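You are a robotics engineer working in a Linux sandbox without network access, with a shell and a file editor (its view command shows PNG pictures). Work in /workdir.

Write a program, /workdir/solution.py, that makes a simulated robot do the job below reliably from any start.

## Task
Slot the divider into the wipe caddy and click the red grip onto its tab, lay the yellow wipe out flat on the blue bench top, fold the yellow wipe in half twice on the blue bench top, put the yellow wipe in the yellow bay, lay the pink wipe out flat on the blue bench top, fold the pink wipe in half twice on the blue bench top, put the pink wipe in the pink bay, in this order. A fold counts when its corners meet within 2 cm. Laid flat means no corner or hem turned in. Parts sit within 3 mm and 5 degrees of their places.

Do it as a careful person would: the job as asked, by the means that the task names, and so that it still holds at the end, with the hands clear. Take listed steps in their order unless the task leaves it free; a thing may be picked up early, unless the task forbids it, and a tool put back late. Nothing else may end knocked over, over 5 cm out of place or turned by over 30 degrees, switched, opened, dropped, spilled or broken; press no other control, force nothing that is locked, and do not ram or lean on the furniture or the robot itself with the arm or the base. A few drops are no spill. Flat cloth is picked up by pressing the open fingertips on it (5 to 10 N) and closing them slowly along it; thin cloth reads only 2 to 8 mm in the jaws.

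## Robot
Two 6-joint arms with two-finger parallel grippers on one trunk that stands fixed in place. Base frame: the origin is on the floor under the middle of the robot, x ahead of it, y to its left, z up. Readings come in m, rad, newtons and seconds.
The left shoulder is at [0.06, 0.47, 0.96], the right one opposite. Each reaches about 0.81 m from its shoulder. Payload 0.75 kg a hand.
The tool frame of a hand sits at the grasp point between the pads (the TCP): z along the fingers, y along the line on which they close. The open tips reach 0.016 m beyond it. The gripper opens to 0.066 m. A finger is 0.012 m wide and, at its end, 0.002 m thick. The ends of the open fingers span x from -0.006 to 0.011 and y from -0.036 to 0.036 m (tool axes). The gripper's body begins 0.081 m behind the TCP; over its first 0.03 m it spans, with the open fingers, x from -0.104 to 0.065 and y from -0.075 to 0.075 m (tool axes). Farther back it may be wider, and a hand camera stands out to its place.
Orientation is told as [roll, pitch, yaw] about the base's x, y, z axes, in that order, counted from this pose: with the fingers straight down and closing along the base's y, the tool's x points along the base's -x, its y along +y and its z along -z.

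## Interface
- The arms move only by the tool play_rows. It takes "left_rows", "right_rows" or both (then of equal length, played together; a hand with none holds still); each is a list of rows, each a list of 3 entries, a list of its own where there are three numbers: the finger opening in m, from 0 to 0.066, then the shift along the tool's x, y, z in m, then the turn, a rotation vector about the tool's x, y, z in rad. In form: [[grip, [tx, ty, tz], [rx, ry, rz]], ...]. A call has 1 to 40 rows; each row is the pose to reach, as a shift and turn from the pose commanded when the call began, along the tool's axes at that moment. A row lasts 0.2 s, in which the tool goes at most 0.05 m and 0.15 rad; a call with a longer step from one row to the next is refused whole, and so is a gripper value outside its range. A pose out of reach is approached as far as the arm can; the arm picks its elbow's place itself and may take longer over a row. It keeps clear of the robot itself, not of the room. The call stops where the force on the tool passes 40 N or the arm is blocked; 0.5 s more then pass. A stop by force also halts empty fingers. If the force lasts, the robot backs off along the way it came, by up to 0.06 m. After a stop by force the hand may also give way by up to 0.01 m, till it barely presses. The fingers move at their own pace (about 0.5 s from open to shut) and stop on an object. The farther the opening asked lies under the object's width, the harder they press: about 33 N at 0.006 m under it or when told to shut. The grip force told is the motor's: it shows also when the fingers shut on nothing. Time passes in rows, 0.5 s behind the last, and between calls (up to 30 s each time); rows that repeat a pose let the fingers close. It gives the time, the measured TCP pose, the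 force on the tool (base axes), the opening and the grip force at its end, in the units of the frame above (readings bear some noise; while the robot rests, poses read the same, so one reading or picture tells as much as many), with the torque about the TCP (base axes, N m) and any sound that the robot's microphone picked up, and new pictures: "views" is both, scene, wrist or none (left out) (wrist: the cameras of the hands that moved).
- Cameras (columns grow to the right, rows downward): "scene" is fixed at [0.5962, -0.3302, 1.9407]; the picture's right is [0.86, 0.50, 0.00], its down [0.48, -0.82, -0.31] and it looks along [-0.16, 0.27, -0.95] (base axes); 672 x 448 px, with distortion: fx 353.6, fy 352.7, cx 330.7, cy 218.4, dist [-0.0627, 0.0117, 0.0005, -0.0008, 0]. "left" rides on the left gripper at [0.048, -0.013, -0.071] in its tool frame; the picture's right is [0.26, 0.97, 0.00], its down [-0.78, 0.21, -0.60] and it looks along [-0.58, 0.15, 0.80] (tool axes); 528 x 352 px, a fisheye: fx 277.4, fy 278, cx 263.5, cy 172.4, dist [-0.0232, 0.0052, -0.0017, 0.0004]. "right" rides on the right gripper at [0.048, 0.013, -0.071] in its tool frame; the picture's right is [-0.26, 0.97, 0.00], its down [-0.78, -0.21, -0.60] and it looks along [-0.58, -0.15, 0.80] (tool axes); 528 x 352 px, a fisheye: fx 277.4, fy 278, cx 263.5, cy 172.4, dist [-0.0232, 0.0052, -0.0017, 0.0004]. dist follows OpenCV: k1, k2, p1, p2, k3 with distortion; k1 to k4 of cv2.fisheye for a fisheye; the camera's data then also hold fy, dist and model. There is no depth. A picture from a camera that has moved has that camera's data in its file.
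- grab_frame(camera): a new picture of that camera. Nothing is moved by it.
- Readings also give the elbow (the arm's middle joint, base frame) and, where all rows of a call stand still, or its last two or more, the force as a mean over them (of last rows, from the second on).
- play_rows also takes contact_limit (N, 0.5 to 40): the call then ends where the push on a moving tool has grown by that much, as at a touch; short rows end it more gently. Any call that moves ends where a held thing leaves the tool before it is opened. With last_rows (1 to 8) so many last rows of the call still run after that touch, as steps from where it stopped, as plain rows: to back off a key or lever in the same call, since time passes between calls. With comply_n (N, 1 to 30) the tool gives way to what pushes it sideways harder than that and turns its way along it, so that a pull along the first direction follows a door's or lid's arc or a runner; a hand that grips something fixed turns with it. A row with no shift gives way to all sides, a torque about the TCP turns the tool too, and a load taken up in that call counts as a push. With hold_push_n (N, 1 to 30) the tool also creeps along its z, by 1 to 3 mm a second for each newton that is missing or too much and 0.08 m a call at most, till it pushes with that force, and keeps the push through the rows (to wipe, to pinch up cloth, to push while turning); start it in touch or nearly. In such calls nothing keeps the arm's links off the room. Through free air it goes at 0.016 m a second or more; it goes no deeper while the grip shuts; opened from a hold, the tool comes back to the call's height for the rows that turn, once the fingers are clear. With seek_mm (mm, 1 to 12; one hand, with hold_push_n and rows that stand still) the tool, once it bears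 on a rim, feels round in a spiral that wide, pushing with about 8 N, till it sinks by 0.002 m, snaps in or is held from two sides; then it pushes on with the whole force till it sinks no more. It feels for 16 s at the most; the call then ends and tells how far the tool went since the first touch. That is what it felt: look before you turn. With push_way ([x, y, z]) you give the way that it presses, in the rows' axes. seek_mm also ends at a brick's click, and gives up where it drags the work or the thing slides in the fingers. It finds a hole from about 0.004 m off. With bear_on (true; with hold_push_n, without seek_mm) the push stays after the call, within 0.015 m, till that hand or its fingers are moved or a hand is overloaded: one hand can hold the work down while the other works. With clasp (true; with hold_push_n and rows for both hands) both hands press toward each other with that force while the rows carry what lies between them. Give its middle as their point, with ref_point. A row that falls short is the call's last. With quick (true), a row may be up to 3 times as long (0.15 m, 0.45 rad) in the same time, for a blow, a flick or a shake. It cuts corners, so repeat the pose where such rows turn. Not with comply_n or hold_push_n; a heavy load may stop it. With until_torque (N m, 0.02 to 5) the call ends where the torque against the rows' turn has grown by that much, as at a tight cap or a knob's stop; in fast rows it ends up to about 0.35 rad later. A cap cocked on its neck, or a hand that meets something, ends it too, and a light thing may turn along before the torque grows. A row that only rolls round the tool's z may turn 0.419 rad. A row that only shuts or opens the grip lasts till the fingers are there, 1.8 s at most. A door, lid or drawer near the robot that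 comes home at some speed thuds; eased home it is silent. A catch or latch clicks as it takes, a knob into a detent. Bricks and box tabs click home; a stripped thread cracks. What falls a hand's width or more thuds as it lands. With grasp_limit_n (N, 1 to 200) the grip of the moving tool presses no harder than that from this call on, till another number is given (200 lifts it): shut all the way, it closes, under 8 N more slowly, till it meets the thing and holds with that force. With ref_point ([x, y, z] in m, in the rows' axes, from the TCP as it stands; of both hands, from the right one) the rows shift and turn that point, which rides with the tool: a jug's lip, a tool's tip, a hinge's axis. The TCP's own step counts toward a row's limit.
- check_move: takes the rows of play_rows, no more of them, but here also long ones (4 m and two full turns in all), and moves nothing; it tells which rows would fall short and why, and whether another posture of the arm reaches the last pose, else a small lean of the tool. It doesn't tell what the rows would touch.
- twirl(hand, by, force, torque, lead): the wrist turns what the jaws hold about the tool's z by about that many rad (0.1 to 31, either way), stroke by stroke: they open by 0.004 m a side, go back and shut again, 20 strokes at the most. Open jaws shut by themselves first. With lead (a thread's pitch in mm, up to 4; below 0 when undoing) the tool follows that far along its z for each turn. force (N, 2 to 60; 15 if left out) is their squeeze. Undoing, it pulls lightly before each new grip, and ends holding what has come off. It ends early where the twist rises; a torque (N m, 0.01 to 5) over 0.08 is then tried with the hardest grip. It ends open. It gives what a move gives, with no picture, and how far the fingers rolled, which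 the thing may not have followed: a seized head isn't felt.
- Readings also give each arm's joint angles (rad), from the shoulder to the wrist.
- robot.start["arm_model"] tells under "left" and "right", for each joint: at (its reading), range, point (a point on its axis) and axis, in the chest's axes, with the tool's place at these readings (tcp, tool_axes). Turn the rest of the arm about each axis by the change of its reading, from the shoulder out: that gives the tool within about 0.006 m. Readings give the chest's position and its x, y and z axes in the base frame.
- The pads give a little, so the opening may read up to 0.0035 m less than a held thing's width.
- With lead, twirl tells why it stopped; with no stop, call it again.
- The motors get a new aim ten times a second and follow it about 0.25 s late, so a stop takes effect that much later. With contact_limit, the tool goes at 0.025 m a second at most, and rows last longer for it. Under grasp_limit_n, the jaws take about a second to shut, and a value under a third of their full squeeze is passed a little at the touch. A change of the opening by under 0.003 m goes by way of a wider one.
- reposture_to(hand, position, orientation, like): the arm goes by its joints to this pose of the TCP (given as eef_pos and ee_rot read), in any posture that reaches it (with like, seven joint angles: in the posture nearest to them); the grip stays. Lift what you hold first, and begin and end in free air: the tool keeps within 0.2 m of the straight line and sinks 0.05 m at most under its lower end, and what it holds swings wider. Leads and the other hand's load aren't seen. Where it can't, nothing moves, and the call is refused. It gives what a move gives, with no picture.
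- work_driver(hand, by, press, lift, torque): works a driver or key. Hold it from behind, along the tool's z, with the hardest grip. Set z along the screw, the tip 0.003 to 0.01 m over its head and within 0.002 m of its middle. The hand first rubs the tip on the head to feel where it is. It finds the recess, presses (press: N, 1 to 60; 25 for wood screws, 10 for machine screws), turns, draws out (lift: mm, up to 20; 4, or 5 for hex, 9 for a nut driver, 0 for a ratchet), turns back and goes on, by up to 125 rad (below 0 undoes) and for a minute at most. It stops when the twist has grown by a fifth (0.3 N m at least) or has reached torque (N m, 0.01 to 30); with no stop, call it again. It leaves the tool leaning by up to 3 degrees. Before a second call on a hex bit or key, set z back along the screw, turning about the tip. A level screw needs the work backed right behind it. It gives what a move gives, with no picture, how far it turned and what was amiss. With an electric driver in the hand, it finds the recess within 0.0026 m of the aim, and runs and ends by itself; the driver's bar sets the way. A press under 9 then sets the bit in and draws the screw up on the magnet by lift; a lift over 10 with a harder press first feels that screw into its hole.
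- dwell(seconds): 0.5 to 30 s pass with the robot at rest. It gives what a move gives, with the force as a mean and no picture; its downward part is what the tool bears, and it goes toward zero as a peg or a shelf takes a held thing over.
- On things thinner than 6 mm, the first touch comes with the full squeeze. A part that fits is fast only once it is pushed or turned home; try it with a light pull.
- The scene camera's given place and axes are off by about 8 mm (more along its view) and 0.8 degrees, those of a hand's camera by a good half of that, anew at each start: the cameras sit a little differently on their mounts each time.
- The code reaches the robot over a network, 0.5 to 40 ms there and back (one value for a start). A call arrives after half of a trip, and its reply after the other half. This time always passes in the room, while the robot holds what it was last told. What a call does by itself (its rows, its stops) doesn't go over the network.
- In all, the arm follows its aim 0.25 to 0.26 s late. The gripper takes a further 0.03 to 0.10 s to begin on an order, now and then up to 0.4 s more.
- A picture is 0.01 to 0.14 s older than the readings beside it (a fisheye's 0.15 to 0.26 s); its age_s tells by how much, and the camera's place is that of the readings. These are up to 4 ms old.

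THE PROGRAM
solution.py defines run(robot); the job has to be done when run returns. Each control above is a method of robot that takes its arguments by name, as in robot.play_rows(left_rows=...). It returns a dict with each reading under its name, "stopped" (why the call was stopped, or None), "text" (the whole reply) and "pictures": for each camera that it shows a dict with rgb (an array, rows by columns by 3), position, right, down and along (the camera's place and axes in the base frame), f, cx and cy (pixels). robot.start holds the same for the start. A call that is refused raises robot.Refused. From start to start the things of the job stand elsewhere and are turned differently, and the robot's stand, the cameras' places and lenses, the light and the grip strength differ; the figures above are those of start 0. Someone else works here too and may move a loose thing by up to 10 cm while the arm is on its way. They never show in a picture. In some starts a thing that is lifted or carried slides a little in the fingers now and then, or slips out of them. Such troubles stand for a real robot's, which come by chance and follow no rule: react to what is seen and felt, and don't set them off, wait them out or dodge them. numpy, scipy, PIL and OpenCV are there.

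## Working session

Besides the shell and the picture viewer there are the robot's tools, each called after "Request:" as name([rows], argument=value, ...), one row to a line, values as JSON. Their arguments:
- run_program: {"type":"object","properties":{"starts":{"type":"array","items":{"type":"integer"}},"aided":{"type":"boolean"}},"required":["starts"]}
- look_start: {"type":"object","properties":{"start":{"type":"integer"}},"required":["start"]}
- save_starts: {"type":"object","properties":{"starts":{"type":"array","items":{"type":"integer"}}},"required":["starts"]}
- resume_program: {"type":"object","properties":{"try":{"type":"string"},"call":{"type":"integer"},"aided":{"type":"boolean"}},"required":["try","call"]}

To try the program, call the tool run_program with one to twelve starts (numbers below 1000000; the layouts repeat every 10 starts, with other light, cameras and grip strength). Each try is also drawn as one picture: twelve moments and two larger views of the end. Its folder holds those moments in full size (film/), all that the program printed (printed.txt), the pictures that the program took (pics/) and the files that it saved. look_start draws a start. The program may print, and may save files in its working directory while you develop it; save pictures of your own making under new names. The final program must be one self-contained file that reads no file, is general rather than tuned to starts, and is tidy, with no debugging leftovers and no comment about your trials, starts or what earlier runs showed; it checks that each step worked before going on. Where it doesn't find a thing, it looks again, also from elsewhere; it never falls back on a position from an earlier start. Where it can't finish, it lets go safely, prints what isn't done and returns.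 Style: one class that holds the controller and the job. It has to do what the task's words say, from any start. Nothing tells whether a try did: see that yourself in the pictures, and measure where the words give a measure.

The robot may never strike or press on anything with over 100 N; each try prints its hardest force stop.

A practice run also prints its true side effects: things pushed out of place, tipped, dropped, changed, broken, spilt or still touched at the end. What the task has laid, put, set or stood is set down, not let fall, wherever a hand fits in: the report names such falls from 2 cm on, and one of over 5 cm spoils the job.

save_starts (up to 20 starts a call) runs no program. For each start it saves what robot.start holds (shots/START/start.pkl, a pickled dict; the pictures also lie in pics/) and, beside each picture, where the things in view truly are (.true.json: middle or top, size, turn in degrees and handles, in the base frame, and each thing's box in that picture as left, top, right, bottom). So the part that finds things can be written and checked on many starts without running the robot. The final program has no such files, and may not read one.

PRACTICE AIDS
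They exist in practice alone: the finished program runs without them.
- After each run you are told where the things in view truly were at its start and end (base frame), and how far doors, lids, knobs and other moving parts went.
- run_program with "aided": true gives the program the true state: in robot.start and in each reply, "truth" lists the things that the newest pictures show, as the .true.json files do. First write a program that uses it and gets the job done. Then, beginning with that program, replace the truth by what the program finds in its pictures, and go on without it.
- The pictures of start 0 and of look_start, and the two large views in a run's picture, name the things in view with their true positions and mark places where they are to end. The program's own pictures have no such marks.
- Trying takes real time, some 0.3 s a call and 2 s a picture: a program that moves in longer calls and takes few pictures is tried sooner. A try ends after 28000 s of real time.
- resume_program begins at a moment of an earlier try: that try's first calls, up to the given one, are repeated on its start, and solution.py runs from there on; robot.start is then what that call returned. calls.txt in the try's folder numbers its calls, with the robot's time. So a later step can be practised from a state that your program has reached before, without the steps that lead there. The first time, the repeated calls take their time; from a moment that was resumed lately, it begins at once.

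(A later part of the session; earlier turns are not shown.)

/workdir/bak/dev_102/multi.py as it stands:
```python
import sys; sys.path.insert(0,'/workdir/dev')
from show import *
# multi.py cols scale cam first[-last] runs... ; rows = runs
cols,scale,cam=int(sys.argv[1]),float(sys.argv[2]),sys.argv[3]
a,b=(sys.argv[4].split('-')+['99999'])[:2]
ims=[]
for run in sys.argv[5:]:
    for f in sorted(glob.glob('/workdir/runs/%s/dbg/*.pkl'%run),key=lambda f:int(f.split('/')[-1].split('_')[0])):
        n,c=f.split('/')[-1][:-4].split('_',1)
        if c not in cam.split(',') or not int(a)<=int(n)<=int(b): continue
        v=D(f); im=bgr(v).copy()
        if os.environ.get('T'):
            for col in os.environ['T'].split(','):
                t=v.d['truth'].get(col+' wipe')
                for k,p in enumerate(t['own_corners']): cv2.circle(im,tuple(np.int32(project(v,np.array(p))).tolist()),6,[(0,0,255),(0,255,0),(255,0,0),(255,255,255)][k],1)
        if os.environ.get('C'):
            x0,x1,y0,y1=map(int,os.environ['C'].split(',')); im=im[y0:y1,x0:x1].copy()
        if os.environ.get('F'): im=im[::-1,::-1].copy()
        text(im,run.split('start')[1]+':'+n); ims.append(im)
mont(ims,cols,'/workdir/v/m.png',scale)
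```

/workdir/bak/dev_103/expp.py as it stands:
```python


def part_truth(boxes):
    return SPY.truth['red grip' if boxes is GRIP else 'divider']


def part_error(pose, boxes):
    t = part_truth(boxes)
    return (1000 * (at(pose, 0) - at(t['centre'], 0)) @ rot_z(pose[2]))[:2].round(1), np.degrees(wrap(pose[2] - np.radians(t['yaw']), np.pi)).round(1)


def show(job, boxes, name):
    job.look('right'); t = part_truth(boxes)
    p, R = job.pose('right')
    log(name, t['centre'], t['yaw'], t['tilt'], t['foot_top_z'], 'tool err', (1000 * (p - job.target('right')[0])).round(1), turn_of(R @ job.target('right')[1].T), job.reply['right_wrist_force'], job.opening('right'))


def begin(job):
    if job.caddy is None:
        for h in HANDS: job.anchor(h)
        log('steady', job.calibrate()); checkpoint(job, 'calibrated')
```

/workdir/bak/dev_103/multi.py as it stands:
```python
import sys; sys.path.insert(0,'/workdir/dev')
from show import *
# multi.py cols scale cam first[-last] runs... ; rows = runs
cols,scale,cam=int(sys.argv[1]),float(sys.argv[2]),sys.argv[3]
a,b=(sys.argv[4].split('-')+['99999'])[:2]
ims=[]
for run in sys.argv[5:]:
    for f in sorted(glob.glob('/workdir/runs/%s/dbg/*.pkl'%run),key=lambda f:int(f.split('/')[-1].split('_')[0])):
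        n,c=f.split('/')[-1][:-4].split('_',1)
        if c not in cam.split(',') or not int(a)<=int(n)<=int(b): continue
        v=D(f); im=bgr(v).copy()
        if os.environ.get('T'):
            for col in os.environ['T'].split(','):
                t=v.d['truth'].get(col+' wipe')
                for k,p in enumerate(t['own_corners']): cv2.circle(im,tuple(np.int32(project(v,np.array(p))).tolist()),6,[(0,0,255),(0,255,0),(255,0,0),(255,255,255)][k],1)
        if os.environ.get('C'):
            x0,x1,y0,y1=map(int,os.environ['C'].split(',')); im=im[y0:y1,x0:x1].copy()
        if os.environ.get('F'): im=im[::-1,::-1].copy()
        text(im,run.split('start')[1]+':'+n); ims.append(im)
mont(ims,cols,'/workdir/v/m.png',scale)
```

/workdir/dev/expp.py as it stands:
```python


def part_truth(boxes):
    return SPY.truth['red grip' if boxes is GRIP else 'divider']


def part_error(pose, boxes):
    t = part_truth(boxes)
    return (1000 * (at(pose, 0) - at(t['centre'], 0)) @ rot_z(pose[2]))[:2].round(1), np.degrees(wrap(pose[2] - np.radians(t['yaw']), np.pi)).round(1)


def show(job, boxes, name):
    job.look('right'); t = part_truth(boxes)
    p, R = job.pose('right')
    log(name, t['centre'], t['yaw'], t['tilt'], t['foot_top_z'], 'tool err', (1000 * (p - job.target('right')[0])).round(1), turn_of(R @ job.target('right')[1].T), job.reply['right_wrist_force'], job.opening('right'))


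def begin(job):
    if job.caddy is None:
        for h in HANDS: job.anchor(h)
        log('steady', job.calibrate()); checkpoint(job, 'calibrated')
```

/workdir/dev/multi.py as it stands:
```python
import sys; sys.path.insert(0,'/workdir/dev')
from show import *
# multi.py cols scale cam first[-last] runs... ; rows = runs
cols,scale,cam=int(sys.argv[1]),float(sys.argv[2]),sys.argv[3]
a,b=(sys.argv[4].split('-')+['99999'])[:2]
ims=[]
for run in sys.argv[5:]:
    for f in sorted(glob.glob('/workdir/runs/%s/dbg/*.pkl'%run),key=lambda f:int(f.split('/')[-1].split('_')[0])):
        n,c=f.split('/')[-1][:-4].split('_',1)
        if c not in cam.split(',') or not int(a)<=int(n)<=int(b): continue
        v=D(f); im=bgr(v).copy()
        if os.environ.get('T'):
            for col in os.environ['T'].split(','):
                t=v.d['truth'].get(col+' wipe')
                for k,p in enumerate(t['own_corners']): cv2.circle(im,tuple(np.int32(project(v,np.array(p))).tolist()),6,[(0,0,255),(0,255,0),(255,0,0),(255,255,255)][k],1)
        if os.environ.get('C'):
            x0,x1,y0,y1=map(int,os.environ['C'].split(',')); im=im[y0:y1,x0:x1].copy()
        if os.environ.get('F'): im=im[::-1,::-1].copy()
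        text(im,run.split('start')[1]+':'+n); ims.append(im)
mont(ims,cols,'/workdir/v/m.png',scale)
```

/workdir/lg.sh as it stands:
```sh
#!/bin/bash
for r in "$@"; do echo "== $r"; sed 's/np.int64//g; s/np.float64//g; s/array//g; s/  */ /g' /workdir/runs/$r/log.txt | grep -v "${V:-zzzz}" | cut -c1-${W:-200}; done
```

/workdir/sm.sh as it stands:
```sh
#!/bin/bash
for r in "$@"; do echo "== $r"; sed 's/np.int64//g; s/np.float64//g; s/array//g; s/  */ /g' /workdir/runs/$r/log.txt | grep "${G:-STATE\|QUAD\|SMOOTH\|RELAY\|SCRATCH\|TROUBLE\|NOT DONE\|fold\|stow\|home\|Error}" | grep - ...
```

View /workdir/v/a.png

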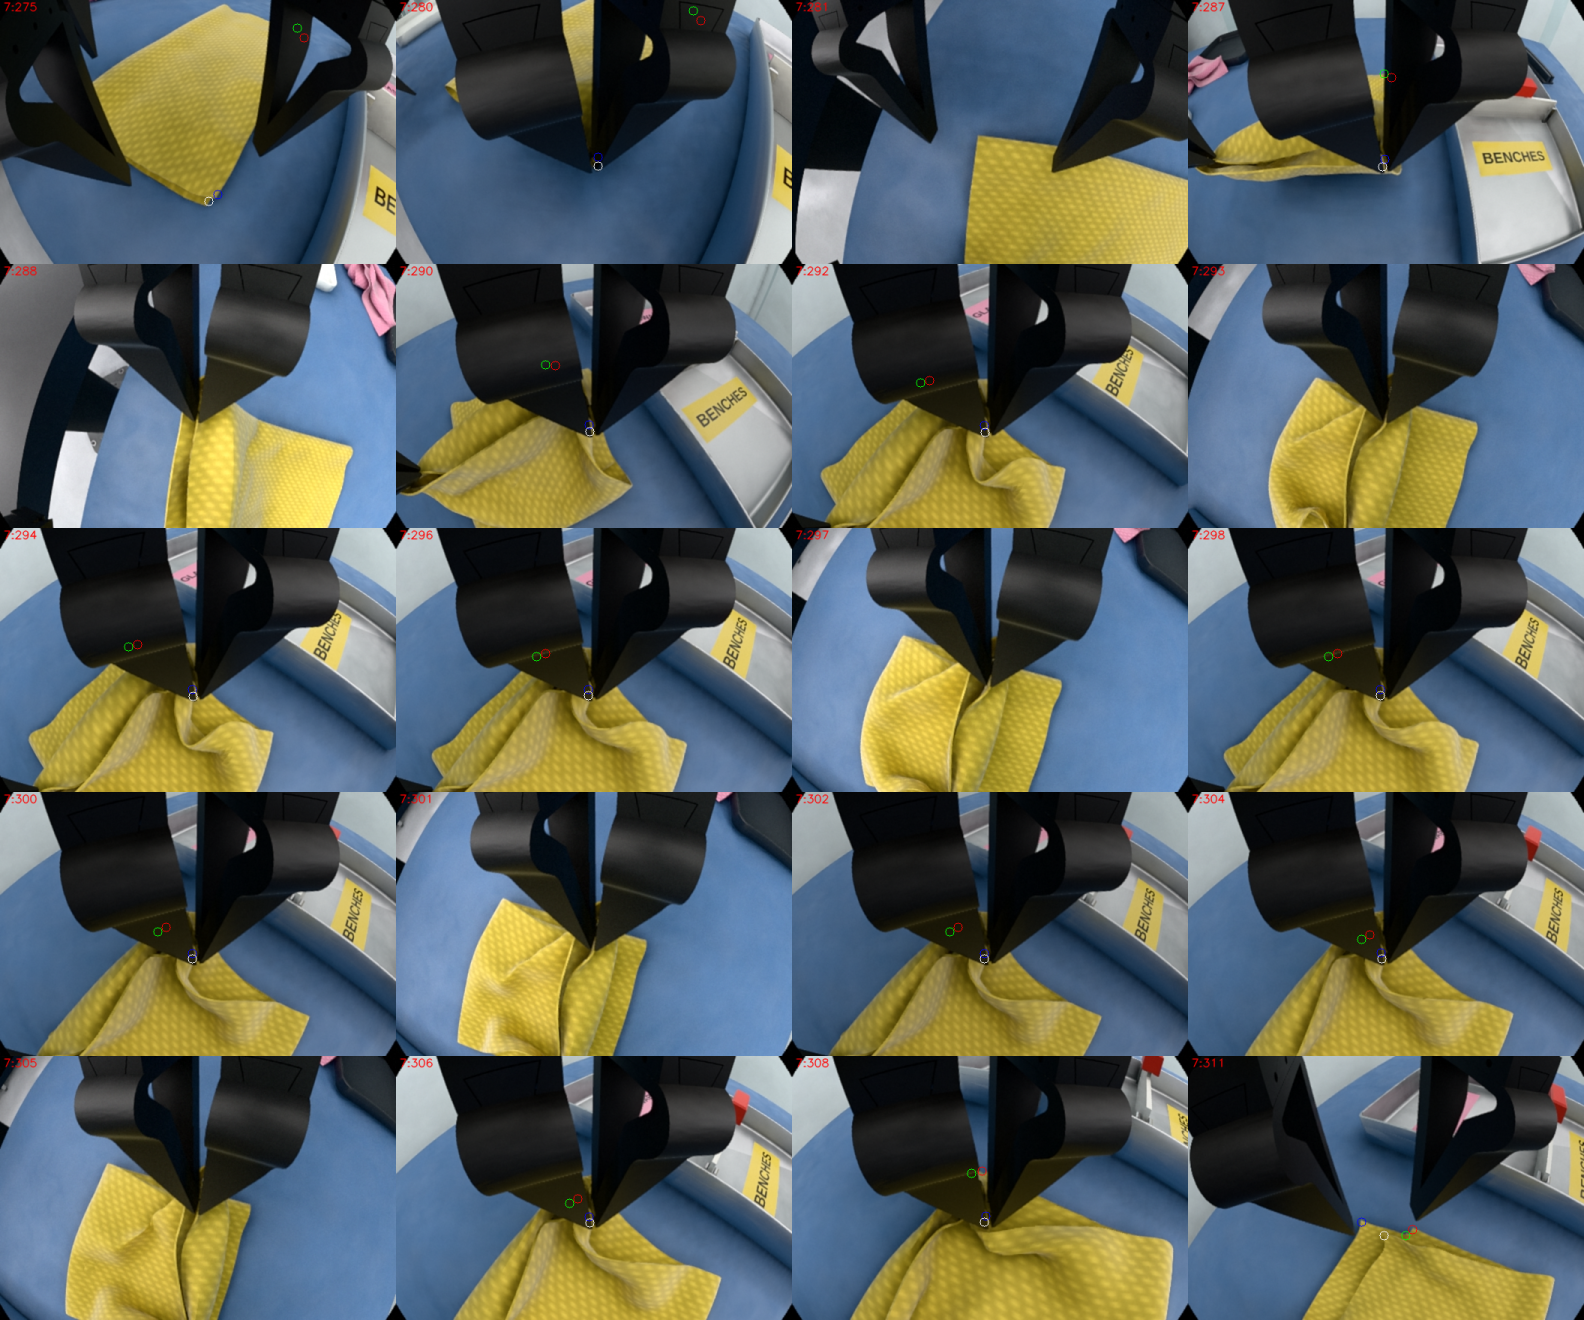

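View /workdir/v/b.png

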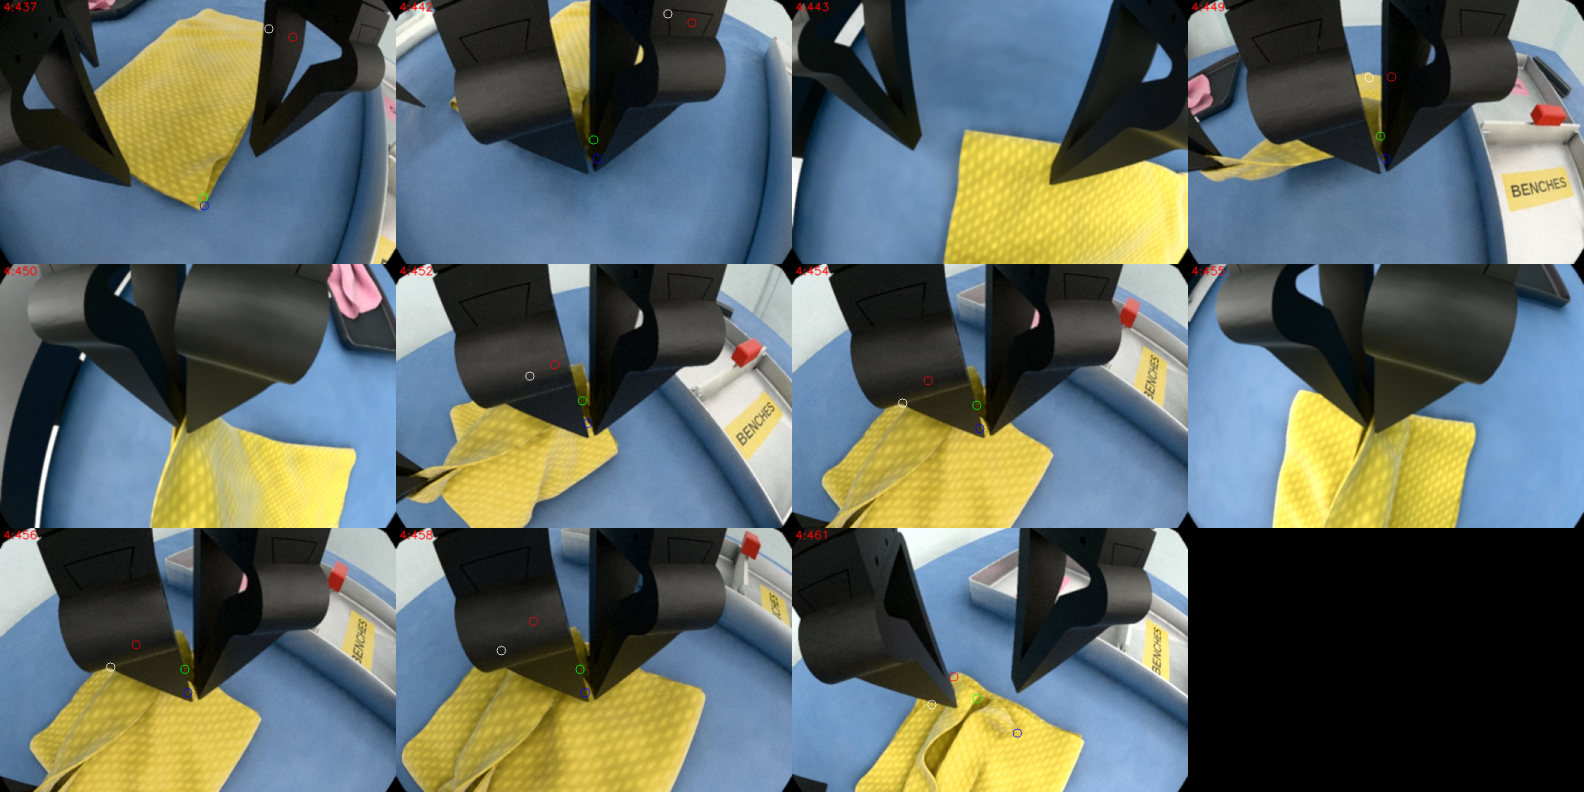

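```bash
cd /workdir && for d in $(ls -d runs/0[5-9]* runs/10[0-2]* | sort); do n=$(basename $d); [ -f $d/log.txt ] || continue; echo "$n $(grep -m1 resumed $d/log.txt | sed "s/.*runs\///; s/\.pkl.*//") $(tail -1 $d/log.txt | cut -d']' -f1)] $(ls -l --time-style=+%H:%M $d/log.txt | awk '{print $6}')"; done | awk '{printf "%s | ", $0; if(NR%2==0) print ""}'; ls dev bak
```

```text
050_start1  ] 02:27 | 050_start2  ] 02:31 | 
050_start6  ] 02:25 | 050_start8  ] 02:34 | 
051_start1 050_start1/ck_116 ] 02:54 | 052_start1 050_start1/ck_116 [140 274s 161r] 02:58 | 
053_start1 052_start1/ck_126 [143 277s 64r] 03:02 | 054_start7 051_start1/ck_150 ] 03:04 | 
055_start1 050_start1/ck_94 ] 03:13 | 056_start1 050_start1/ck_94 [122 226s 50r] 03:14 | 
057_start1 050_start1/ck_94 ] 03:18 | 058_start7 051_start1/ck_150 [247 390s 278r] 03:23 | 
059_start1 057_start1/ck_122 [144 281s 226r] 03:30 | 060_start1 057_start1/ck_122 [136 239s 57r] 03:33 | 
061_start1 057_start1/ck_122 [139 251s 69r] 03:42 | 062_start1 057_start1/ck_122 [139 251s 66r] 03:44 | 
063_start1 057_start1/ck_122 [139 252s 61r] 03:45 | 064_start1 057_start1/ck_122 ] 03:50 | 
065_start1 057_start1/ck_122 [150 262s 118r] 03:53 | 066_start1 057_start1/ck_122 [133 249s 49r] 03:57 | 
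067_start1 066_start1/ck_133 ] 03:59 | 068_start1 066_start1/ck_133 [162 281s 79r] 04:01 | 
069_start1 057_start1/ck_122 [135 249s 66r] 04:04 | 070_start1 057_start1/ck_122 [158 312s 212r] 04:09 | 
071_start1 066_start1/ck_133 [159 271s 48r] 04:12 | 072_start1 066_start1/ck_133 [159 273s 49r] 04:14 | 
073_start1 066_start1/ck_133 [159 272s 44r] 04:16 | 074_start1 066_start1/ck_133 [147 266s 28r] 04:18 | 
075_start1 066_start1/ck_133 ] 04:19 | 076_start1 066_start1/ck_133 [169 295s 110r] 04:26 | 
077_start1 066_start1/ck_133 [169 292s 153r] 04:31 | 078_start1 066_start1/ck_133 [173 302s 132r] 04:34 | 
079_start1 066_start1/ck_133 [171 302s 135r] 04:38 | 080_start1 066_start1/ck_133 [153 286s 73r] 04:42 | 
081_start1 066_start1/ck_133 [170 297s 144r] 04:48 | 082_start1 081_start1/ck_149 [170 297s 75r] 04:51 | 
083_start1 081_start1/ck_149 [194 328s 141r] 04:54 | 084_start1  ] 05:30 | 
084_start2  ] 05:19 | 084_start5  ] 05:25 | 
084_start8  ] 05:24 | 085_start8 084_start8/ck_81 [114 238s 143r] 05:56 | 
086_start0  ] 06:01 | 086_start2  [488 898s 3173r] 06:51 | 
086_start8  [409 819s 3113r] 06:50 | 086_start9  [453 865s 3360r] 06:54 | 
087_start2 086_start2/ck_177 ] 07:32 | 088_start2 087_start2/ck_215 [266 469s 215r] 08:10 | 
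089_start2 088_start2/ck_232 [252 444s 74r] 08:15 | 090_start2 088_start2/ck_232 [253 448s 90r] 08:17 | 
091_start2 088_start2/ck_247 [268 478s 99r] 08:21 | 092_start2 090_start2/ck_247 [301 532s 262r] 08:31 | 
093_start2 084_start1/ck_238 ] 08:36 | 094_start2 084_start1/ck_238 [305 537s 185r] 08:42 | 
095_start2 084_start1/ck_238 [310 559s 348r] 08:51 | 096_start2 084_start1/ck_238 [302 553s 266r] 08:58 | 
097_start2 086_start2/ck_245 [279 496s 93r] 09:08 | 098_start2 088_start2/ck_232 [250 439s 42r] 09:13 | 
099_start2 088_start2/ck_232 [254 441s 53r] 09:15 | 100_start2 088_start2/ck_232 [263 466s 120r] 09:19 | 
101_start2 084_start1/ck_25 ] 09:23 | 102_start2 088_start2/ck_232 [259 460s 156r] 09:51 | 
bak:
dev_050
dev_083
dev_102
dev_103

dev:
base.py
cloth.py
cloth_old.py
const.py
core.py
dbg.py
exp1.py
exp10.py
exp11.py
exp2.py
exp3.py
exp4.py
exp5.py
exp6.py
exp7.py
exp8.py
exp9.py
expb.py
expf.py
expn.py
expp.py
expt.py
fold.py
geo.py
harness.py
job.py
maps.py
mock.py
multi.py
off.py
old
parts.py
pl.py
pvis.py
shape.py
sheet.py
show.py
spread.py
spread_084.py
spread_old.py
t_cam.py
t_err.py
t_err2.py
t_err3.py
t_err4.py
t_far.py
t_far2.py
t_finger.py
t_k.py
t_lag.py
t_loop.py
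t_pl.py
t_roll.py
t_span.py
t_tray.py
tools.py
tops.py
trays.py
trk.py
vis.py
```

```bash
cd /workdir && for n in 06[1-9]_start1 07?_start1 08[0-3]_start1 08[89]_start2 09[0-9]_start2 100_start2 102_start2; do for d in runs/$n; do echo "== $(basename $d)"; sed 's/np.int64//g; s/np.float64//g; s/array//g; s/  */ /g; s/, /,/g' $d/log.txt | grep -i 'held\|folded\|STATE\|pinched\|let go\|pat' | sed 's/^\[[^]]*\] //; s/yellow //; s/sides \[[^]]*\]//' | cut -c1-110 | tail -5; done; done 2>/dev/null | head -190
```

```text
== 061_start1
== 062_start1
== 063_start1
== 064_start1
== 065_start1
STATE [[539,-20,1],[519,-19,3],[519,-20,1],[530,-11,8]] open 0.27 top 46  xy 20 3d 20
== 066_start1
STATE [[487,143,10],[498,-146,6],[498,-147,1],[484,147,4]] open 0.51 top 10  xy 294 3d 294
STATE [[589,-53,9],[301,-68,5],[300,-68,1],[593,-50,4]] open 0.51 top 11  xy 294 3d 294
== 067_start1
STATE [[589,-53,9],[301,-68,5],[300,-68,1],[593,-50,4]] open 0.51 top 11  xy 294 3d 294
pinched [0.0,0.0019]
== 068_start1
STATE [[589,-53,9],[301,-68,5],[300,-68,1],[593,-50,4]] open 0.51 top 11  xy 294 3d 294
pinched [0.0025,0.0022]
held [[256,-7,-7],[-7,4,-4],[-6,2,-5],[260,-4,-12]]
STATE [[469,-70,9],[418,-85,11],[318,-30,13],[473,-68,3]] open 0.31 top 44  xy 160 3d 160
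== 069_start1
STATE [[487,143,10],[498,-146,6],[498,-147,1],[484,147,4]] open 0.51 top 10  xy 294 3d 294
== 070_start1
STATE [[487,143,10],[498,-146,6],[498,-147,1],[484,147,4]] open 0.51 top 10  xy 294 3d 294
pinched [0.0079]
STATE [[425,78,7],[437,41,1],[427,64,1],[411,96,6]] open 0.29 top 26  xy 61 3d 61
pinched [0.0035]
STATE [[438,-192,9],[428,-206,5],[427,-192,5],[420,-160,10]] open 0.29 top 25  xy 47 3d 47
== 071_start1
STATE [[589,-53,9],[301,-68,5],[300,-68,1],[593,-50,4]] open 0.51 top 11  xy 294 3d 294
== 072_start1
STATE [[589,-53,9],[301,-68,5],[300,-68,1],[593,-50,4]] open 0.51 top 11  xy 294 3d 294
STOP stopped in row 2 (right hand): the held thing left the tool; the commanded pose is now the measured one
== 073_start1
STATE [[589,-53,9],[301,-68,5],[300,-68,1],[593,-50,4]] open 0.51 top 11  xy 294 3d 294
== 074_start1
STATE [[589,-53,9],[301,-68,5],[300,-68,1],[593,-50,4]] open 0.51 top 11  xy 294 3d 294
STOP stopped in row 5 (right hand): the held thing left the tool; the commanded pose is now the measured one
== 075_start1
STATE [[589,-53,9],[301,-68,5],[300,-68,1],[593,-50,4]] open 0.51 top 11  xy 294 3d 294
pinched [0.0022,0.0024]
held [[[270,-119,-8],[-1,-123,14],[-9,-130,2],[274,-116,-14]],[[265,2,-8],[-6,-2,14],[-14,-9,2],[269,5,-14]]]
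== 076_start1
STATE [[589,-53,9],[301,-68,5],[300,-68,1],[593,-50,4]] open 0.51 top 11  xy 294 3d 294
pinched [0.0037]
pinched [0.0018]
held [[264,4,-6],[-8,-9,10],[-9,-7,6],[268,7,-11]]
STATE [[527,-82,2],[577,-99,4],[569,-90,5],[528,-79,1]] open 0.3 top 19  xy 53 3d 53
== 077_start1
STATE [[589,-53,9],[301,-68,5],[300,-68,1],[593,-50,4]] open 0.51 top 11  xy 294 3d 294
pinched [0.0025]
pinched [0.0042]
held [[268,1,-5],[-9,-8,-2],[-12,-9,3],[271,3,-11]]
STATE [[501,-58,7],[478,-46,34],[475,-55,41],[503,-56,2]] open 0.24 top 41  xy 28 3d 48
== 078_start1
STATE [[589,-53,9],[301,-68,5],[300,-68,1],[593,-50,4]] open 0.51 top 11  xy 294 3d 294
pinched [0.003]
pinched [0.0023,0.0092]
held [[235,-1,-6],[-8,-14,8],[-7,-10,7],[239,1,-12]]
STATE [[546,-65,3],[566,-71,10],[459,-10,10],[548,-63,1]] open 0.27 top 28  xy 123 3d 123
== 079_start1
STATE [[589,-53,9],[301,-68,5],[300,-68,1],[593,-50,4]] open 0.51 top 11  xy 294 3d 294
pinched [0.0028]
pinched [0.002]
held [[263,2,-5],[-9,-9,13],[-9,-7,6],[267,5,-11]]
STATE [[410,-71,1],[407,-74,28],[413,-70,20],[373,-62,1]] open 0.27 top 29  xy 41 3d 45
== 080_start1
STATE [[589,-53,9],[301,-68,5],[300,-68,1],[593,-50,4]] open 0.51 top 11  xy 294 3d 294
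pinched [0.002]
pinched [0.0022]
held open 0.0022 [[-12,0,-10],[-4,-1,9]]
== 081_start1
pinched [0.0034]
pinched [0.0019]
held [[263,3,-6],[-8,-8,13],[-12,-9,4],[268,5,-11]]
CHECKPOINT held
STATE [[526,-73,4],[528,-78,9],[518,-68,15],[528,-70,2]] open 0.26 top 20  xy 14 3d 17
== 082_start1
STATE [[526,-73,6],[525,-68,11],[515,-59,14],[529,-70,2]] open 0.26 top 28  xy 18 3d 21
== 083_start1
pat [[-7,0,5],[11,-2,5],[2,2,13],[-5,2,2]] xy 18 3d 18
pat [[-7,-1,5],[11,-3,5],[2,2,13],[-5,1,2]] xy 18 3d 18
pat [[-8,-1,5],[11,-2,5],[2,1,12],[-6,2,2]] xy 19 3d 19
pat [[-8,-1,4],[11,-2,3],[2,1,9],[-6,2,2]] xy 19 3d 19
STATE [[524,-67,4],[543,-68,3],[534,-65,9],[526,-64,2]] open 0.27 top 19  xy 19 3d 19
== 088_start2
pinched [0.0017]
CHECKPOINT held
folded [[3,2,2],[1,12,14],[-6,11,23],[0,0,1]] xy 13 3d 25 top 23
STATE [[541,-46,2],[539,-36,14],[532,-37,23],[538,-48,1]] open 0.27 top 23  xy 13 3d 25
STATE [[547,-44,2],[545,-33,14],[539,-34,22],[544,-46,1]] open 0.27 top 22  xy 13 3d 25
== 089_start2
folded [[3,2,3],[-64,3,35],[-106,7,19],[0,0,1]] xy 109 3d 110 top 35
STATE [[539,-46,3],[472,-45,35],[430,-41,19],[536,-48,1]] open 0.29 top 35  xy 109 3d 110
== 090_start2
folded [[3,2,3],[-4,14,12],[-23,4,40],[0,0,1]] xy 26 3d 45 top 40
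STATE [[544,-44,3],[537,-32,12],[518,-42,40],[541,-46,1]] open 0.26 top 40  xy 26 3d 45
== 091_start2
STATE [[541,-46,2],[539,-36,14],[532,-37,23],[538,-48,1]] open 0.27 top 23  xy 13 3d 25
pat 0.014 6.0 [[3,2,2],[2,14,10],[-3,8,13],[0,0,1]] xy 14 3d 17 top 15
pat 0.014 18.0 [[3,2,2],[2,14,10],[-3,8,12],[0,0,1]] xy 14 3d 17 top 14
pat 0.028 12.0 [[3,2,2],[2,14,10],[-3,9,13],[0,0,1]] xy 14 3d 17 top 14
== 092_start2
STATE [[551,-46,3],[547,-25,5],[535,-57,12],[548,-48,1]] open 0.26 top 25  xy 34 3d 35
pinched [0.0019]
let go [[-39,61,31],[-40,56,39],[49,-26,8],[0,0,5]] xy 124 3d 126 top 55
STATE [[589,-66,31],[588,-71,39],[677,-153,8],[628,-127,5]] open 0.28 top 55  xy 124 3d 126
STATE [[589,-66,30],[588,-70,38],[677,-148,8],[628,-124,5]] open 0.28 top 56  xy 120 3d 122
== 093_start2
STATE [[594,-52,2],[592,-40,10],[588,-46,13],[591,-54,1]] open 0.27 top 14  xy 14 3d 17
== 094_start2
STATE [[594,-52,2],[592,-40,10],[588,-46,13],[591,-54,1]] open 0.27 top 14  xy 14 3d 17
pinched [0.0019]
pinched [[3,3,2],[1,14,12],[-14,2,13],[0,0,1]] xy 19 3d 20 top 30
let go [[32,33,53],[15,27,60],[98,-32,8],[0,0,5]] xy 103 3d 114 top 60
STATE [[622,-95,53],[605,-101,60],[688,-160,8],[590,-128,5]] open 0.27 top 60  xy 103 3d 114
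== 095_start2
held [[-14,-18,-4],[-10,-14,5],[-12,-9,12],[-13,-20,-5]]
let go [[-6,6,9],[11,7,20],[-2,12,27],[0,0,6]] xy 17 3d 24 top 36
STATE [[532,-272,9],[549,-271,20],[536,-266,27],[538,-278,6]] open 0.24 top 36  xy 17 3d 24
patted [[0,0,6],[20,-1,11],[7,2,13],[8,-7,6]] xy 20 3d 21 top 31
STATE [[531,-271,6],[551,-272,11],[538,-269,13],[539,-278,6]] open 0.25 top 31  xy 20 3d 21
== 096_start2
STATE [[569,19,2],[561,28,10],[560,21,13],[568,15,1]] open 0.27 top 14  xy 15 3d 17
pinched [0.0023]
held [[185,24,-13],[177,33,-5],[176,26,-2],[185,21,-14]]
let go [[-18,17,7],[-15,49,8],[-15,53,10],[0,0,5]] xy 55 3d 55 top 36
STATE [[662,-162,7],[665,-130,8],[665,-126,10],[680,-179,5]] open 0.24 top 36  xy 55 3d 55
== 097_start2
STATE [[536,-26,8],[519,-30,25],[503,-28,34],[542,-21,1]] open 0.27 top 34  xy 40 3d 52
STATE [[544,-26,8],[525,-29,25],[511,-28,34],[549,-21,1]] open 0.27 top 34  xy 39 3d 51
STATE [[587,7,8],[573,-6,15],[565,-10,21],[590,12,1]] open 0.28 top 21  xy 33 3d 39
== 098_start2
folded [[-5,-6,8],[-29,-9,28],[-42,-10,33],[0,0,1]] xy 43 3d 54 top 33
STATE [[562,-21,8],[538,-24,28],[525,-25,33],[567,-15,1]] open 0.27 top 33  xy 43 3d 54
== 099_start2
folded [[-6,-6,8],[-7,-6,18],[-24,-7,33],[0,0,1]] xy 25 3d 41 top 33
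STATE [[536,-26,8],[535,-26,18],[518,-27,33],[542,-20,1]] open 0.26 top 33  xy 25 3d 41
== 100_start2
STATE [[536,-26,8],[540,-19,18],[525,-23,28],[542,-20,1]] open 0.26 top 28  xy 17 3d 32
pat at [[23,-12,-20],[27,-5,-10],[12,-9,0],[29,-6,-27]]
pat at [[20,-1,0],[23,6,11],[13,-4,10],[26,7,-4]] [-5. 5. 2.]
patted [[-5,-7,6],[-2,0,17],[-11,-10,17],[0,0,1]] xy 15 3d 22 top 27
STATE [[551,-14,6],[554,-7,17],[545,-17,17],[556,-7,1]] open 0.26 top 27  xy 15 3d 22
== 102_start2
STATE [[540,-45,1],[559,-34,9],[548,-34,28],[536,-48,1]] open 0.27 top 28  xy 27 3d 33
pat at [[-3,-7,-27],[16,4,-19],[5,4,0],[-7,-10,-27]]
pat at [[-2,-1,-4],[16,14,4],[10,6,5],[-5,-3,-5]] [-3. 3. 0.]
patted [[3,3,2],[21,16,8],[15,10,12],[0,0,1]] xy 26 3d 27 top 20
STATE [[551,-38,2],[569,-25,8],[563,-31,12],[548,-41,1]] open 0.27 top 20  xy 26 3d 27
```

```bash
cd /workdir/dev && ls -lt exp*.py | head -8; grep -h "def \|\"\"\"" exp[5-9].py exp1[01].py expf.py expn.py expp.py | cut -c1-170
```

```text
-rw-r--r-- 1 agent agent  9542 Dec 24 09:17 expn.py
-rw-r--r-- 1 agent agent 30197 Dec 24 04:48 expt.py
-rw-r--r-- 1 agent agent  4835 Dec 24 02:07 exp11.py
-rw-r--r-- 1 agent agent  7185 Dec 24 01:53 exp10.py
-rw-r--r-- 1 agent agent   252 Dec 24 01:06 exp6.py
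-rw-r--r-- 1 agent agent  1676 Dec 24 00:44 exp9.py
-rw-r--r-- 1 agent agent  2658 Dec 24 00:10 exp8.py
-rw-r--r-- 1 agent agent  4467 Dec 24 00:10 expb.py
def run(robot):
def run(robot):
def run(robot):
def edge_at(job, h, p, out):
def trials(job, items, inset, gap=0.008, step=0.002, push=7, rows=5, slide=1.0, rise=0.0):
    def bent(h, t):
def run(robot):
def turn_strip(job, q, goal, r=0.115, push=5.0, width=0.0, dz=0.004):
def run(robot):
def stiffness(job, h):
def trial(job, q, P, aside=0.025, push=7, pics=True):
def run(robot):
def vee(job, q, lean, off=0.0, steps=(-2, 0, 2, 4, 6, 8, 4, 0), push=5.0, aside=0.025):
def ridge(job, T, width=0.045, push=7.0, pics=True, rows=6):
    """T: hand -> (point, yaw, lean)"""
def towel(job, q, h='left', **k):
def towel(job, q, h='left', run=((0.0, 0.15), (0.04, 0.105), (0.10, 0.10), (0.19, 0.04), (0.22, 0.008)), y0=0.24, **k):
def pat(job, h, k, inset=0.004, push=5.0, hold=1):
def pairs(C):
def stow(job, q, off=(0, 0), turn90=False, width=0.055, push=7.0, spread=3.0):
def tow1(job, q, aside=0.085, end_x=0.31, width=0.064, push=7.0, run=RUN, sign=-1):
def tow2(job, q, h='left', end=(0.38, 0.14), sign=1, width=0.064, push=7.0, run=RUN, off=0.0):
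def stow2(job, q, inset=0.05, width=0.05, push=7.0, spread=3.0, across=False):
def stow3(job, q, style=(0.025, 0.012, 0.0045), push=7.0, path=((0.13, 0.10), (0.02, 0.10), (-0.03, 0.07), (-0.06, 0.03), (-0.066, 0.012))):
def vcatch(job, h, corner, out, yaw, inset=0.025, gap=0.007, tilt=0.07, push=7, slide=1.0, lift=0.02):
def arc(job, ends, yaws, height, rest=0.006, n=8):
def trial(job, h, k, inset, gap=0.007, dz=0.0022, push=7, slide=1.0, rows=5, pat=True):
def tell(job, name, cam='right'):
def iron(self, hand, point, ahead, run=((0.002, 0.04), (0.002, 0.028), (0.012, 0.007)), push=5.0, width=OPEN, first=True):
def grasp2(self, strip, styles=((0.025, 0.012, 0.006), (0.03, 0.008, 0.0045), (0.045, -0.008, 0.0)), lean=0.0, depth=0.014):
    def right_at(corner):
    def left_at(corner, style):
def carry2(self, table=SECOND_FOLD, end_lean=0.0, opening=0.03):
def finish2(job, pats=True):
def stereo(job, centre, hand='right'):
def brush(job, c, out, hand='right'):
def stow2(self, pack, colour, style=SPINE, push=7.0, rim=((0.15, 0.16), (0.10, 0.145), (0.05, 0.11), (0.0, 0.07), (-0.04, 0.04), (-0.06, 0.015))):
def corner_toward(q, toward):
def squeeze3(self, corner, out, depth, width=OPEN, push=5.0):
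    def pose_at(corner):
def lay3(self, colour, out, final, depth, route=((0.19, 0.25), (0.205, 0.2), (0.185, 0.165), (0.10, 0.10), (0.03, 0.04), (0.0, 0.016))):
def pat(self, hand, point, push=6.0, floor=BENCH_Z):
def stroke(self, hand, point, out, run, push=6.0):
def rest2(self, ahead, marks, yaw_end, opening=0.03, by=0.02):
    """marks: (right ahead, left ahead, inward, z) relative to the present tips"""
def arcpat(self, point, out, run=((0.042, 0.05), (0.032, 0.028), (0.014, 0.005)), push=6.0, hand='right', width=0.0):
def part_truth(boxes):
def part_error(pose, boxes):
def show(job, boxes, name):
def begin(job):
```

```bash
cd /workdir && for n in 060 061 062 063 064 065 069 070; do W=190 ./lg.sh ${n}_start1 | grep -v 'resumed\|CHECKPOINT\|TEXT' | sed 's/^\[[^]]*\] //; s/, /,/g'; done | head -120
```

```text
== 060_start1
down open 32.5 tip [-8.8 3.1 -0.5] corners (out,along,z) [[3,-36,10],[7,-33,4]]
shut 2 open 23.5 tip [-4.7 2.6 -1.4] corners (out,along,z) [[4,-36,11],[9,-33,4]]
shut 4 open 10.9 tip [-15. -1.6 -0.8] corners (out,along,z) [[8,-33,12],[12,-28,2]]
shut 6 open 2.4 tip [-19.8 -2.9 -0.4] corners (out,along,z) [[10,-32,20],[14,-16,1]]
up open 2.3 tip [-34.7 0.9 34.7] corners (out,along,z) [[0,-36,53],[13,-14,29]]
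== 061_start1
left (0.032,0.008,0.004) push 7 slide 1 roll 0 rows 6 out 1.6: open 2.8 tip [-42. 1. 34.] low,top [[10,-19,-4],[3,-30,24]]
right (0.032,0.008,0.004) push 7 slide 1 roll 0 rows 6 out -1.6: open 12.8 tip [-37. -3. 25.] low,top [[7,42,-19],[5,40,-14]]
== 062_start1
left (0.03,0.008,0.004) push 7 slide 1 roll 0 rows 6 out 0.8: open 2.4 tip [-40. 2. 34.] low,top [[0,-2,8],[0,-2,19]]
right (0.04,0.008,0.004) push 7 slide 1 roll 0 rows 6 out -0.8: open 2.9 tip [-52. -7. 25.] low,top [[25,33,-24],[9,25,-7]]
== 063_start1
left (0.03,0.008,0.004) push 7 slide 1 roll 0.4 rows 10 out 1.6: open 2.3 tip [-40. 1. 35.] low,top [[17,-17,-5],[-5,-36,16]]
right (0.03,0.008,0.004) push 13 slide 1 roll 0 rows 10 out -1.6: open 12.8 tip [-34. -3. 24.] low,top [[8,33,-23],[5,29,-14]]
== 064_start1
left (0.03,0.008,0.004) push 7 slide 1 roll 0 rows 6 out 0.8: open 2.4 tip [-35. 3. 14.] low,top [[-1,-3,7],[-1,-1,18]]
Traceback (most recent call last):
 File "solution.py",line 1931,in run
 exec(open('/workdir/cmd.txt').read(),{**globals(),'job': job,'start': start})
 ~~~~^^^^^^^^^^^^^^^^^^^^^^^^^^^^^^^^^^^^^^^^^^^^^^^^^^^^^^^^^^^^^^^^^^^^^^^^^^^^
 File "<string>",line 1,in <module>
 File "solution.py",line 1779,in corner_fold
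 job.let_go({'left': -np.pi / 4})
 ~~~~~~~~~~^^^^^^^^^^^^^^^^^^^^^^
 File "solution.py",line 1372,in let_go
 self.glide({hand: [self.leaning(hand,tips[hand] + (width / 2 + ahead) * way(outs[hand]) + up * UP,axes[hand])
 ~~~~~~~~~~~~^^^^^^^^^^^^^^^^^^^^^^^^^^^^^^^^^^^^^^^^^^^^^^^^^^^^^^^^^^^^^^^^^^^^^^^^^^^^^^^^
 File "solution.py",line 1357,in leaning
 raise RuntimeError("the %s hand cannot reach" % hand)
RuntimeError: the left hand cannot reach

== 065_start1
left (0.03,0.008,0.004) push 7 slide 1 roll 0 rows 6 out 0.8: open 2.4 tip [-35. 3. 14.] low,top [[-1,-3,7],[-1,-3,18]]
STATE yellow [[539,-20,1],[519,-19,3],[519,-20,1],[530,-11,8]] open 0.27 top 46 sides [15,20,2,16] xy 20 3d 20
QUAD ([[375,-2],[544,-25],[537,127],[393,130]],'sides',[170,152,144,133],'gaps',[3,7,5,5],'bends',[1,1,2,1])
== 069_start1
STATE yellow [[487,143,10],[498,-146,6],[498,-147,1],[484,147,4]] open 0.51 top 10 sides [8,289,5,294] xy 294 3d 294
QUAD ([[354,-154],[499,-153],[489,144],[345,140]],'sides',[145,298,144,294],'gaps',[3,3,5,2],'bends',[1,1,1,2])
push 14 open 0.0305 [[56,133,9],[70,-134,4],[70,-135,0],[54,138,3]]
push 14 open 0.0029 [[54,120,8],[62,-127,4],[64,-129,0],[51,131,4]]
hang 0.0028 [[63,17,-129],[23,-50,-131],[42,-41,-132],[50,12,-149]] xy 78 3d 78
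== 070_start1
STATE yellow [[487,143,10],[498,-146,6],[498,-147,1],[484,147,4]] open 0.51 top 10 sides [8,289,5,294] xy 294 3d 294
QUAD ([[354,-154],[499,-153],[489,144],[345,140]],'sides',[145,298,144,294],'gaps',[3,3,5,2],'bends',[1,1,1,2])
down {'left': ([-3.6,-2.3,0.0],(0.1))}
pinched [0.0079]
hang [[46,33,-135],[56,-35,-119],[59,-11,-131],[45,6,-156]]
combed [[41,139,-28],[59,97,-34],[44,122,-34],[24,153,-30]]
STATE yellow [[425,78,7],[437,41,1],[427,64,1],[411,96,6]] open 0.29 top 26 sides [23,39,25,36] xy 61 3d 61
QUAD ([[299,-87],[445,-80],[424,96],[275,68]],'sides',[147,177,152,157],'gaps',[1,10,14,5],'bends',[1,6,1,2])
down {'right': ([-2.2,-0.3,1.1],(0.12))}
pinched [0.0035]
hang xy 48 3d 48
STATE yellow [[438,-192,9],[428,-206,5],[427,-192,5],[420,-160,10]] open 0.29 top 25 sides [37,18,14,33] xy 47 3d 47
QUAD None
```

```bash
cd /workdir/dev && awk '/^def vee/,/^def pat\(/' expt.py | cut -c1-200; awk '/^def tow1/,/^def stow2/' expt.py | cut -c1-200
```

```text
(no output)
```

```bash
cd /workdir/dev && grep -n "^def " expt.py | head -40; cat -A expt.py | sed -n 1,3p | cut -c1-100; sed -n '/^def ridge/,/^def pat/p' expt.py | cut -c1-200 | head -70; ls ../runs/069_start1/dbg ../runs/070_start1/dbg
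```

```text
3:def towel(self, strip, from_spine, width=0.064, look=True, lean=0.0, reach=None):
33:def study(self, hand, point, out, yaw, style, push=7.0, slide=1.0, shots=(2, 4, 6), lift=0.04, lean=0.0):
55:def nip(self, hand, point, out, style, push=7.0, slide=1.0, lean=0.0, roll=0.0, rows=6, lift=0.04, yaw=None):
81:def ends(job, left, right):
92:def side_look(job, point, dist=0.24, yaw=0.75):
97:def corner_fold(job, path, style=(0.03, 0.008, 0.004), turn_by=-np.pi / 2, speed=0.1):
116:def turn_strip(self, strip, push=4.0):
138:def fold2(self, quad, lean=(0.4, 0.25), style=(0.03, 0.008, 0.004), skew=0.7, spin=1.3, aside=0.02, short=0.02, zend=0.02, opening=(0.03, 0.015)):
173:def ridge(self, strip, push=7.0, width=0.064, from_spine=0.0725, rows=6, lift=0.2, hand='left', look=True):
192:def watch(self, quad, style, push=7.0, aside=0.03, skew=0.0, slide=1.0, rows=8, lean=0.2, rise=0.0):
218:def squeeze(self, hand, corner, out, depth, lean=0.0, push=5.0, width=0.046, yaw=None, shots=2):
244:def corner_pose(self, hand, corner, out, lean=0.0):
252:def fold3(self, quad, lean=0.45, end=(0.35, 0.2), short=0.012, zend=0.012, opening=0.025, marks=None):
284:def fold4(self, quad, lean=0.0, short=0.012, zend=0.014, opening=0.025, spin=1.0):
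321:def curl(self, corner, out, lift=0.02, inward=0.012, hand='right'):
330:def fold5(self, quad, lift=0.02, inward=0.0, aside=0.01, style=(0.03, 0.014, 0.004), lean=0.3, stop=False):
366:def foldB(self, quad, lean=0.0, out_run=((0.285, 0.315), (0.295, 0.285), (0.385, 0.25), (0.50, 0.15)), back_run=(((0.11, 0.105), (0.07, 0.068)), ((0.035, 0.035), (0.0, 0.012))), left='edge'):
409:def curl_catch(self, quad, lift, inward, skew, style, push=3.0, aside=0.008, lean=0.0):
436:def fold6(self, quad, run=((0.0, 0.125), (0.07, 0.10), (0.115, 0.06), (0.14, 0.022)), lean=0.0, left=0.0, opening=0.03):
457:def carry6(self, run, left=0.0, opening=0.03, spin=(0.4, 0.7, 0.9, 1.0), lean=0.0):
473:def pat(self, hand, points, yaw, push=6.0, width=0.0):
$
$
def towel(self, strip, from_spine, width=0.064, look=True, lean=0.0, reach=None):$
def ridge(self, strip, push=7.0, width=0.064, from_spine=0.0725, rows=6, lift=0.2, hand='left', look=True):
    yaw = heading(strip.corners[2:].mean(0) - strip.corners[:2].mean(0)) - np.pi / 2
    middle = at(strip.corners[[0, 3]].mean(0), BENCH_Z + 0.0015) + from_spine * way(yaw)
    pose = position, axes = self.stance(hand, middle, yaw, True)
    self.hover({hand: pose}, 0.03)
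    self.glide({hand: [(position + 0.02 * UP, axes), pose]}, grips={hand: width}, pushes={hand: 2.0}, speed=0.06, hold=1)
    high = self.pose(hand)[0][2] - position[2]
    pushes = {hand: push - high / np.sum(self.levers(hand, self.goal[hand]) ** 2 / STIFFNESS)}
    self.play({hand: [self.goal[hand]]}, pushes=pushes, hold=2)
    steps = np.arange(1, rows + 1) / rows
    for part in np.split(steps, 2):
        self.play({hand: [self.goal[hand]] * len(part)}, grips={hand: width * (1 - part)}, pushes=pushes, hold=1)
        log('push', push, 'open', self.opening(hand), rel(self, hand, truth(self, hand)))
    self.lead({hand: [middle + lift * UP]}, {hand: axes}, hold=3)
    if look:
        side_look(self, middle + 0.12 * UP, 0.2, 0.9); self.look('right')
    C = truth(self, 'scene'); log('hang', self.opening(hand), rel(self, hand, C), pairs(C))


def watch(self, quad, style, push=7.0, aside=0.03, skew=0.0, slide=1.0, rows=8, lean=0.2, rise=0.0):
    hand = 'right'
    across = unit(quad.corners[3] - quad.corners[0]); ahead = np.cross(across, UP)
    C = truth(self); near = C[np.argsort(C[:, 0])[:2]]; order = np.argsort(C[:, 0])[:2][np.argsort(near[:, 2])]
    point = at(near.mean(0), BENCH_Z) - 0.002 * ahead + (aside - 0.002) * across
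    out = heading(-ahead) + skew
    pose = position, axes = self.pinch_pose(hand, point, out, out + np.pi / 2, style, lean); width = style[0] + style[1]
    ax = attitude(out + np.pi / 2, 0.75)
    eye = point - 0.012 * way(out) - 0.065 * way(out + np.pi / 2) + 0.03 * UP
    self.hover({hand: pose, 'left': (eye - TIP * ax[:, 2], ax)}, 0.03); self.move('left', eye - TIP * ax[:, 2], hold=1)
    log('room', self.clearance({hand: pose, 'left': self.target('left')}))
    self.glide({hand: [(position + 0.02 * UP, axes), pose]}, grips={hand: width}, pushes={hand: 2.0}, speed=0.06, hold=1)
    high = self.pose(hand)[0][2] - position[2]
    pushes = {hand: push - high / np.sum(self.levers(hand, self.goal[hand]) ** 2 / STIFFNESS)}
    self.play({hand: [self.goal[hand]]}, pushes=pushes, hold=2)
    def tell():
        C = truth(self, 'left'); p, R = self.pose(hand); tip = p + TIP * R[:, 2]
        log('open %.1f' % (1000 * self.opening(hand)), 'tip', (1000 * (tip - point) @ rot_z(out)).round(1), 'low,top', (1000 * (C[order] - at(tip, BENCH_Z)) @ rot_z(out)).round().astype(int).tolist())
    tell()
    for t in np.arange(1, rows + 1) / rows:
        self.play({hand: [self.joints(hand, position - t * slide * width / 2 * way(out), axes)]}, grips={hand: width * (1 - t)}, pushes=pushes, hold=1)
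        tell()
    self.move(hand, position - (slide * width / 2 + 0.005) * way(out) + 0.025 * UP, speed=0.06, hold=2)
    tell()


def squeeze(self, hand, corner, out, depth, lean=0.0, push=5.0, width=0.046, yaw=None, shots=2):
    """corner: outline corner"""
    yaw = out + np.pi if yaw is None else yaw
    tip = at(corner, BENCH_Z) - depth * way(out)
    axes = attitude(yaw, lean, out + np.pi)
    low = min(([x, 0, TIP] for x in (-0.0021, 0.0075)), key=lambda p: (axes @ p)[2]) if abs(lean) > 0.15 else [FINGER_MIDDLE, 0, TIP]
    pose = position, axes = tip - axes @ low, axes
    log('reach', self.reaches(hand, *pose), 'room', self.clearance({hand: pose}))
    self.hover({hand: pose}, 0.03)
    self.glide({hand: [(position + 0.02 * UP, axes), pose]}, grips={hand: width}, pushes={hand: 2.0}, speed=0.06, hold=1)
    high = self.pose(hand)[0][2] - position[2]
    pushes = {hand: push - high / np.sum(self.levers(hand, self.goal[hand]) ** 2 / STIFFNESS)}
    self.play({hand: [self.goal[hand]]}, pushes=pushes, hold=1)
    C = truth(self); order = np.flatnonzero(np.linalg.norm(C - tip, axis=1) < 0.06); order = order[np.argsort(C[order, 2])]
    def tell():
        C = truth(self, hand); p, R = self.pose(hand); t = p + R @ low
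        log('open %.1f' % (1000 * self.opening(hand)), 'tip', (1000 * (t - tip) @ rot_z(out)).round(1), 'low..top', (1000 * (C[order] - t) @ rot_z(out)).round().astype(int).tolist())
    tell()
    for part in np.split(np.arange(1, 9) / 8, shots):
        self.play({hand: [self.goal[hand]] * len(part)}, grips={hand: width * (1 - part)}, pushes=pushes, hold=1)
        tell()
    self.move(hand, position - 0.015 * way(out) + 0.05 * UP, speed=0.06, hold=2)
    tell()
    return tell

../runs/069_start1/dbg:
123_scene.pkl
129_left.pkl
131_left.pkl
134_right.pkl
135_scene.pkl

../runs/070_start1/dbg:
123_scene.pkl
131_scene.pkl
134_scene.pkl
135_right.pkl
141_left.pkl
143_scene.pkl
151_right.pkl
156_right.pkl
158_scene.pkl
```

```bash
cd /workdir && F=1 T=yellow python3 dev/multi.py 4 0.85 right,left 123-160 069_start1 070_start1; sed -n 3,32p dev/expt.py | cut -c1-200
```

```text
def towel(self, strip, from_spine, width=0.064, look=True, lean=0.0, reach=None):
    yaw = heading(strip.corners[2:].mean(0) - strip.corners[:2].mean(0)) - np.pi / 2
    middle = at(strip.corners[[0, 3]].mean(0), BENCH_Z + 0.0015) + from_spine * way(yaw)
    hand, tray = "left", self.trays["white"]
    pose = self.stance(hand, middle, yaw, True)
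    self.hover({hand: pose})
    self.pinch({hand: pose}, width)
    log('gathered', rel(self, hand, truth(self, 'left')))
    square = wrap(tray[2], np.pi / 2)
    ahead = way(square - np.pi / 2)
    rim = at(tray, BENCH_Z) + np.max((outline_of(tray, TRAY_SIZE) - at(tray, BENCH_Z)) @ ahead) * ahead
    axes = {hand: turn(lean * way(square - np.pi / 2)) @ rot_z(square - yaw) @ pose[1]}
    self.lead({hand: [middle + 0.24 * UP]}, axes, hold=3)
    if look:
        ax = attitude(0.75, 1.1)
        self.swing({'right': (middle + 0.14 * UP + ax @ [0.06, 0.0, -0.22], ax)}, hold=2)
        self.look('right'); self.park(['right'])
    C = truth(self, 'scene'); log('hang', self.opening(hand), rel(self, hand, C), pairs(C))
    drop = self.tip(hand)[2] - C[:, 2].max()
    start = rim - 0.08 * ahead
    side = (C.mean(0) - self.tip(hand))[0] - 0.06
    marks = ((-0.08, drop + 0.035), (-0.04, drop + 0.012), (0.02, drop), (0.06, drop - 0.01), (0.11, drop - 0.045), (0.16, 0.05), (0.21, 0.035))
    self.lead({hand: [start + 0.24 * UP] + [rim + past * ahead + z * UP for past, z in marks]}, axes)
    end = np.array([self.site[0] + 0.075, self.wall + 0.10, BENCH_Z])
    self.lead({hand: [end + [0, 0.04, 0.03], end + [0, 0, 0.012]]}, {hand: rot_z(-yaw) @ pose[1]}, hold=1)
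    self.let_go({hand: -np.pi / 2})
    self.anchor(hand); self.look(hand)
    return self.wipe_shape()
```

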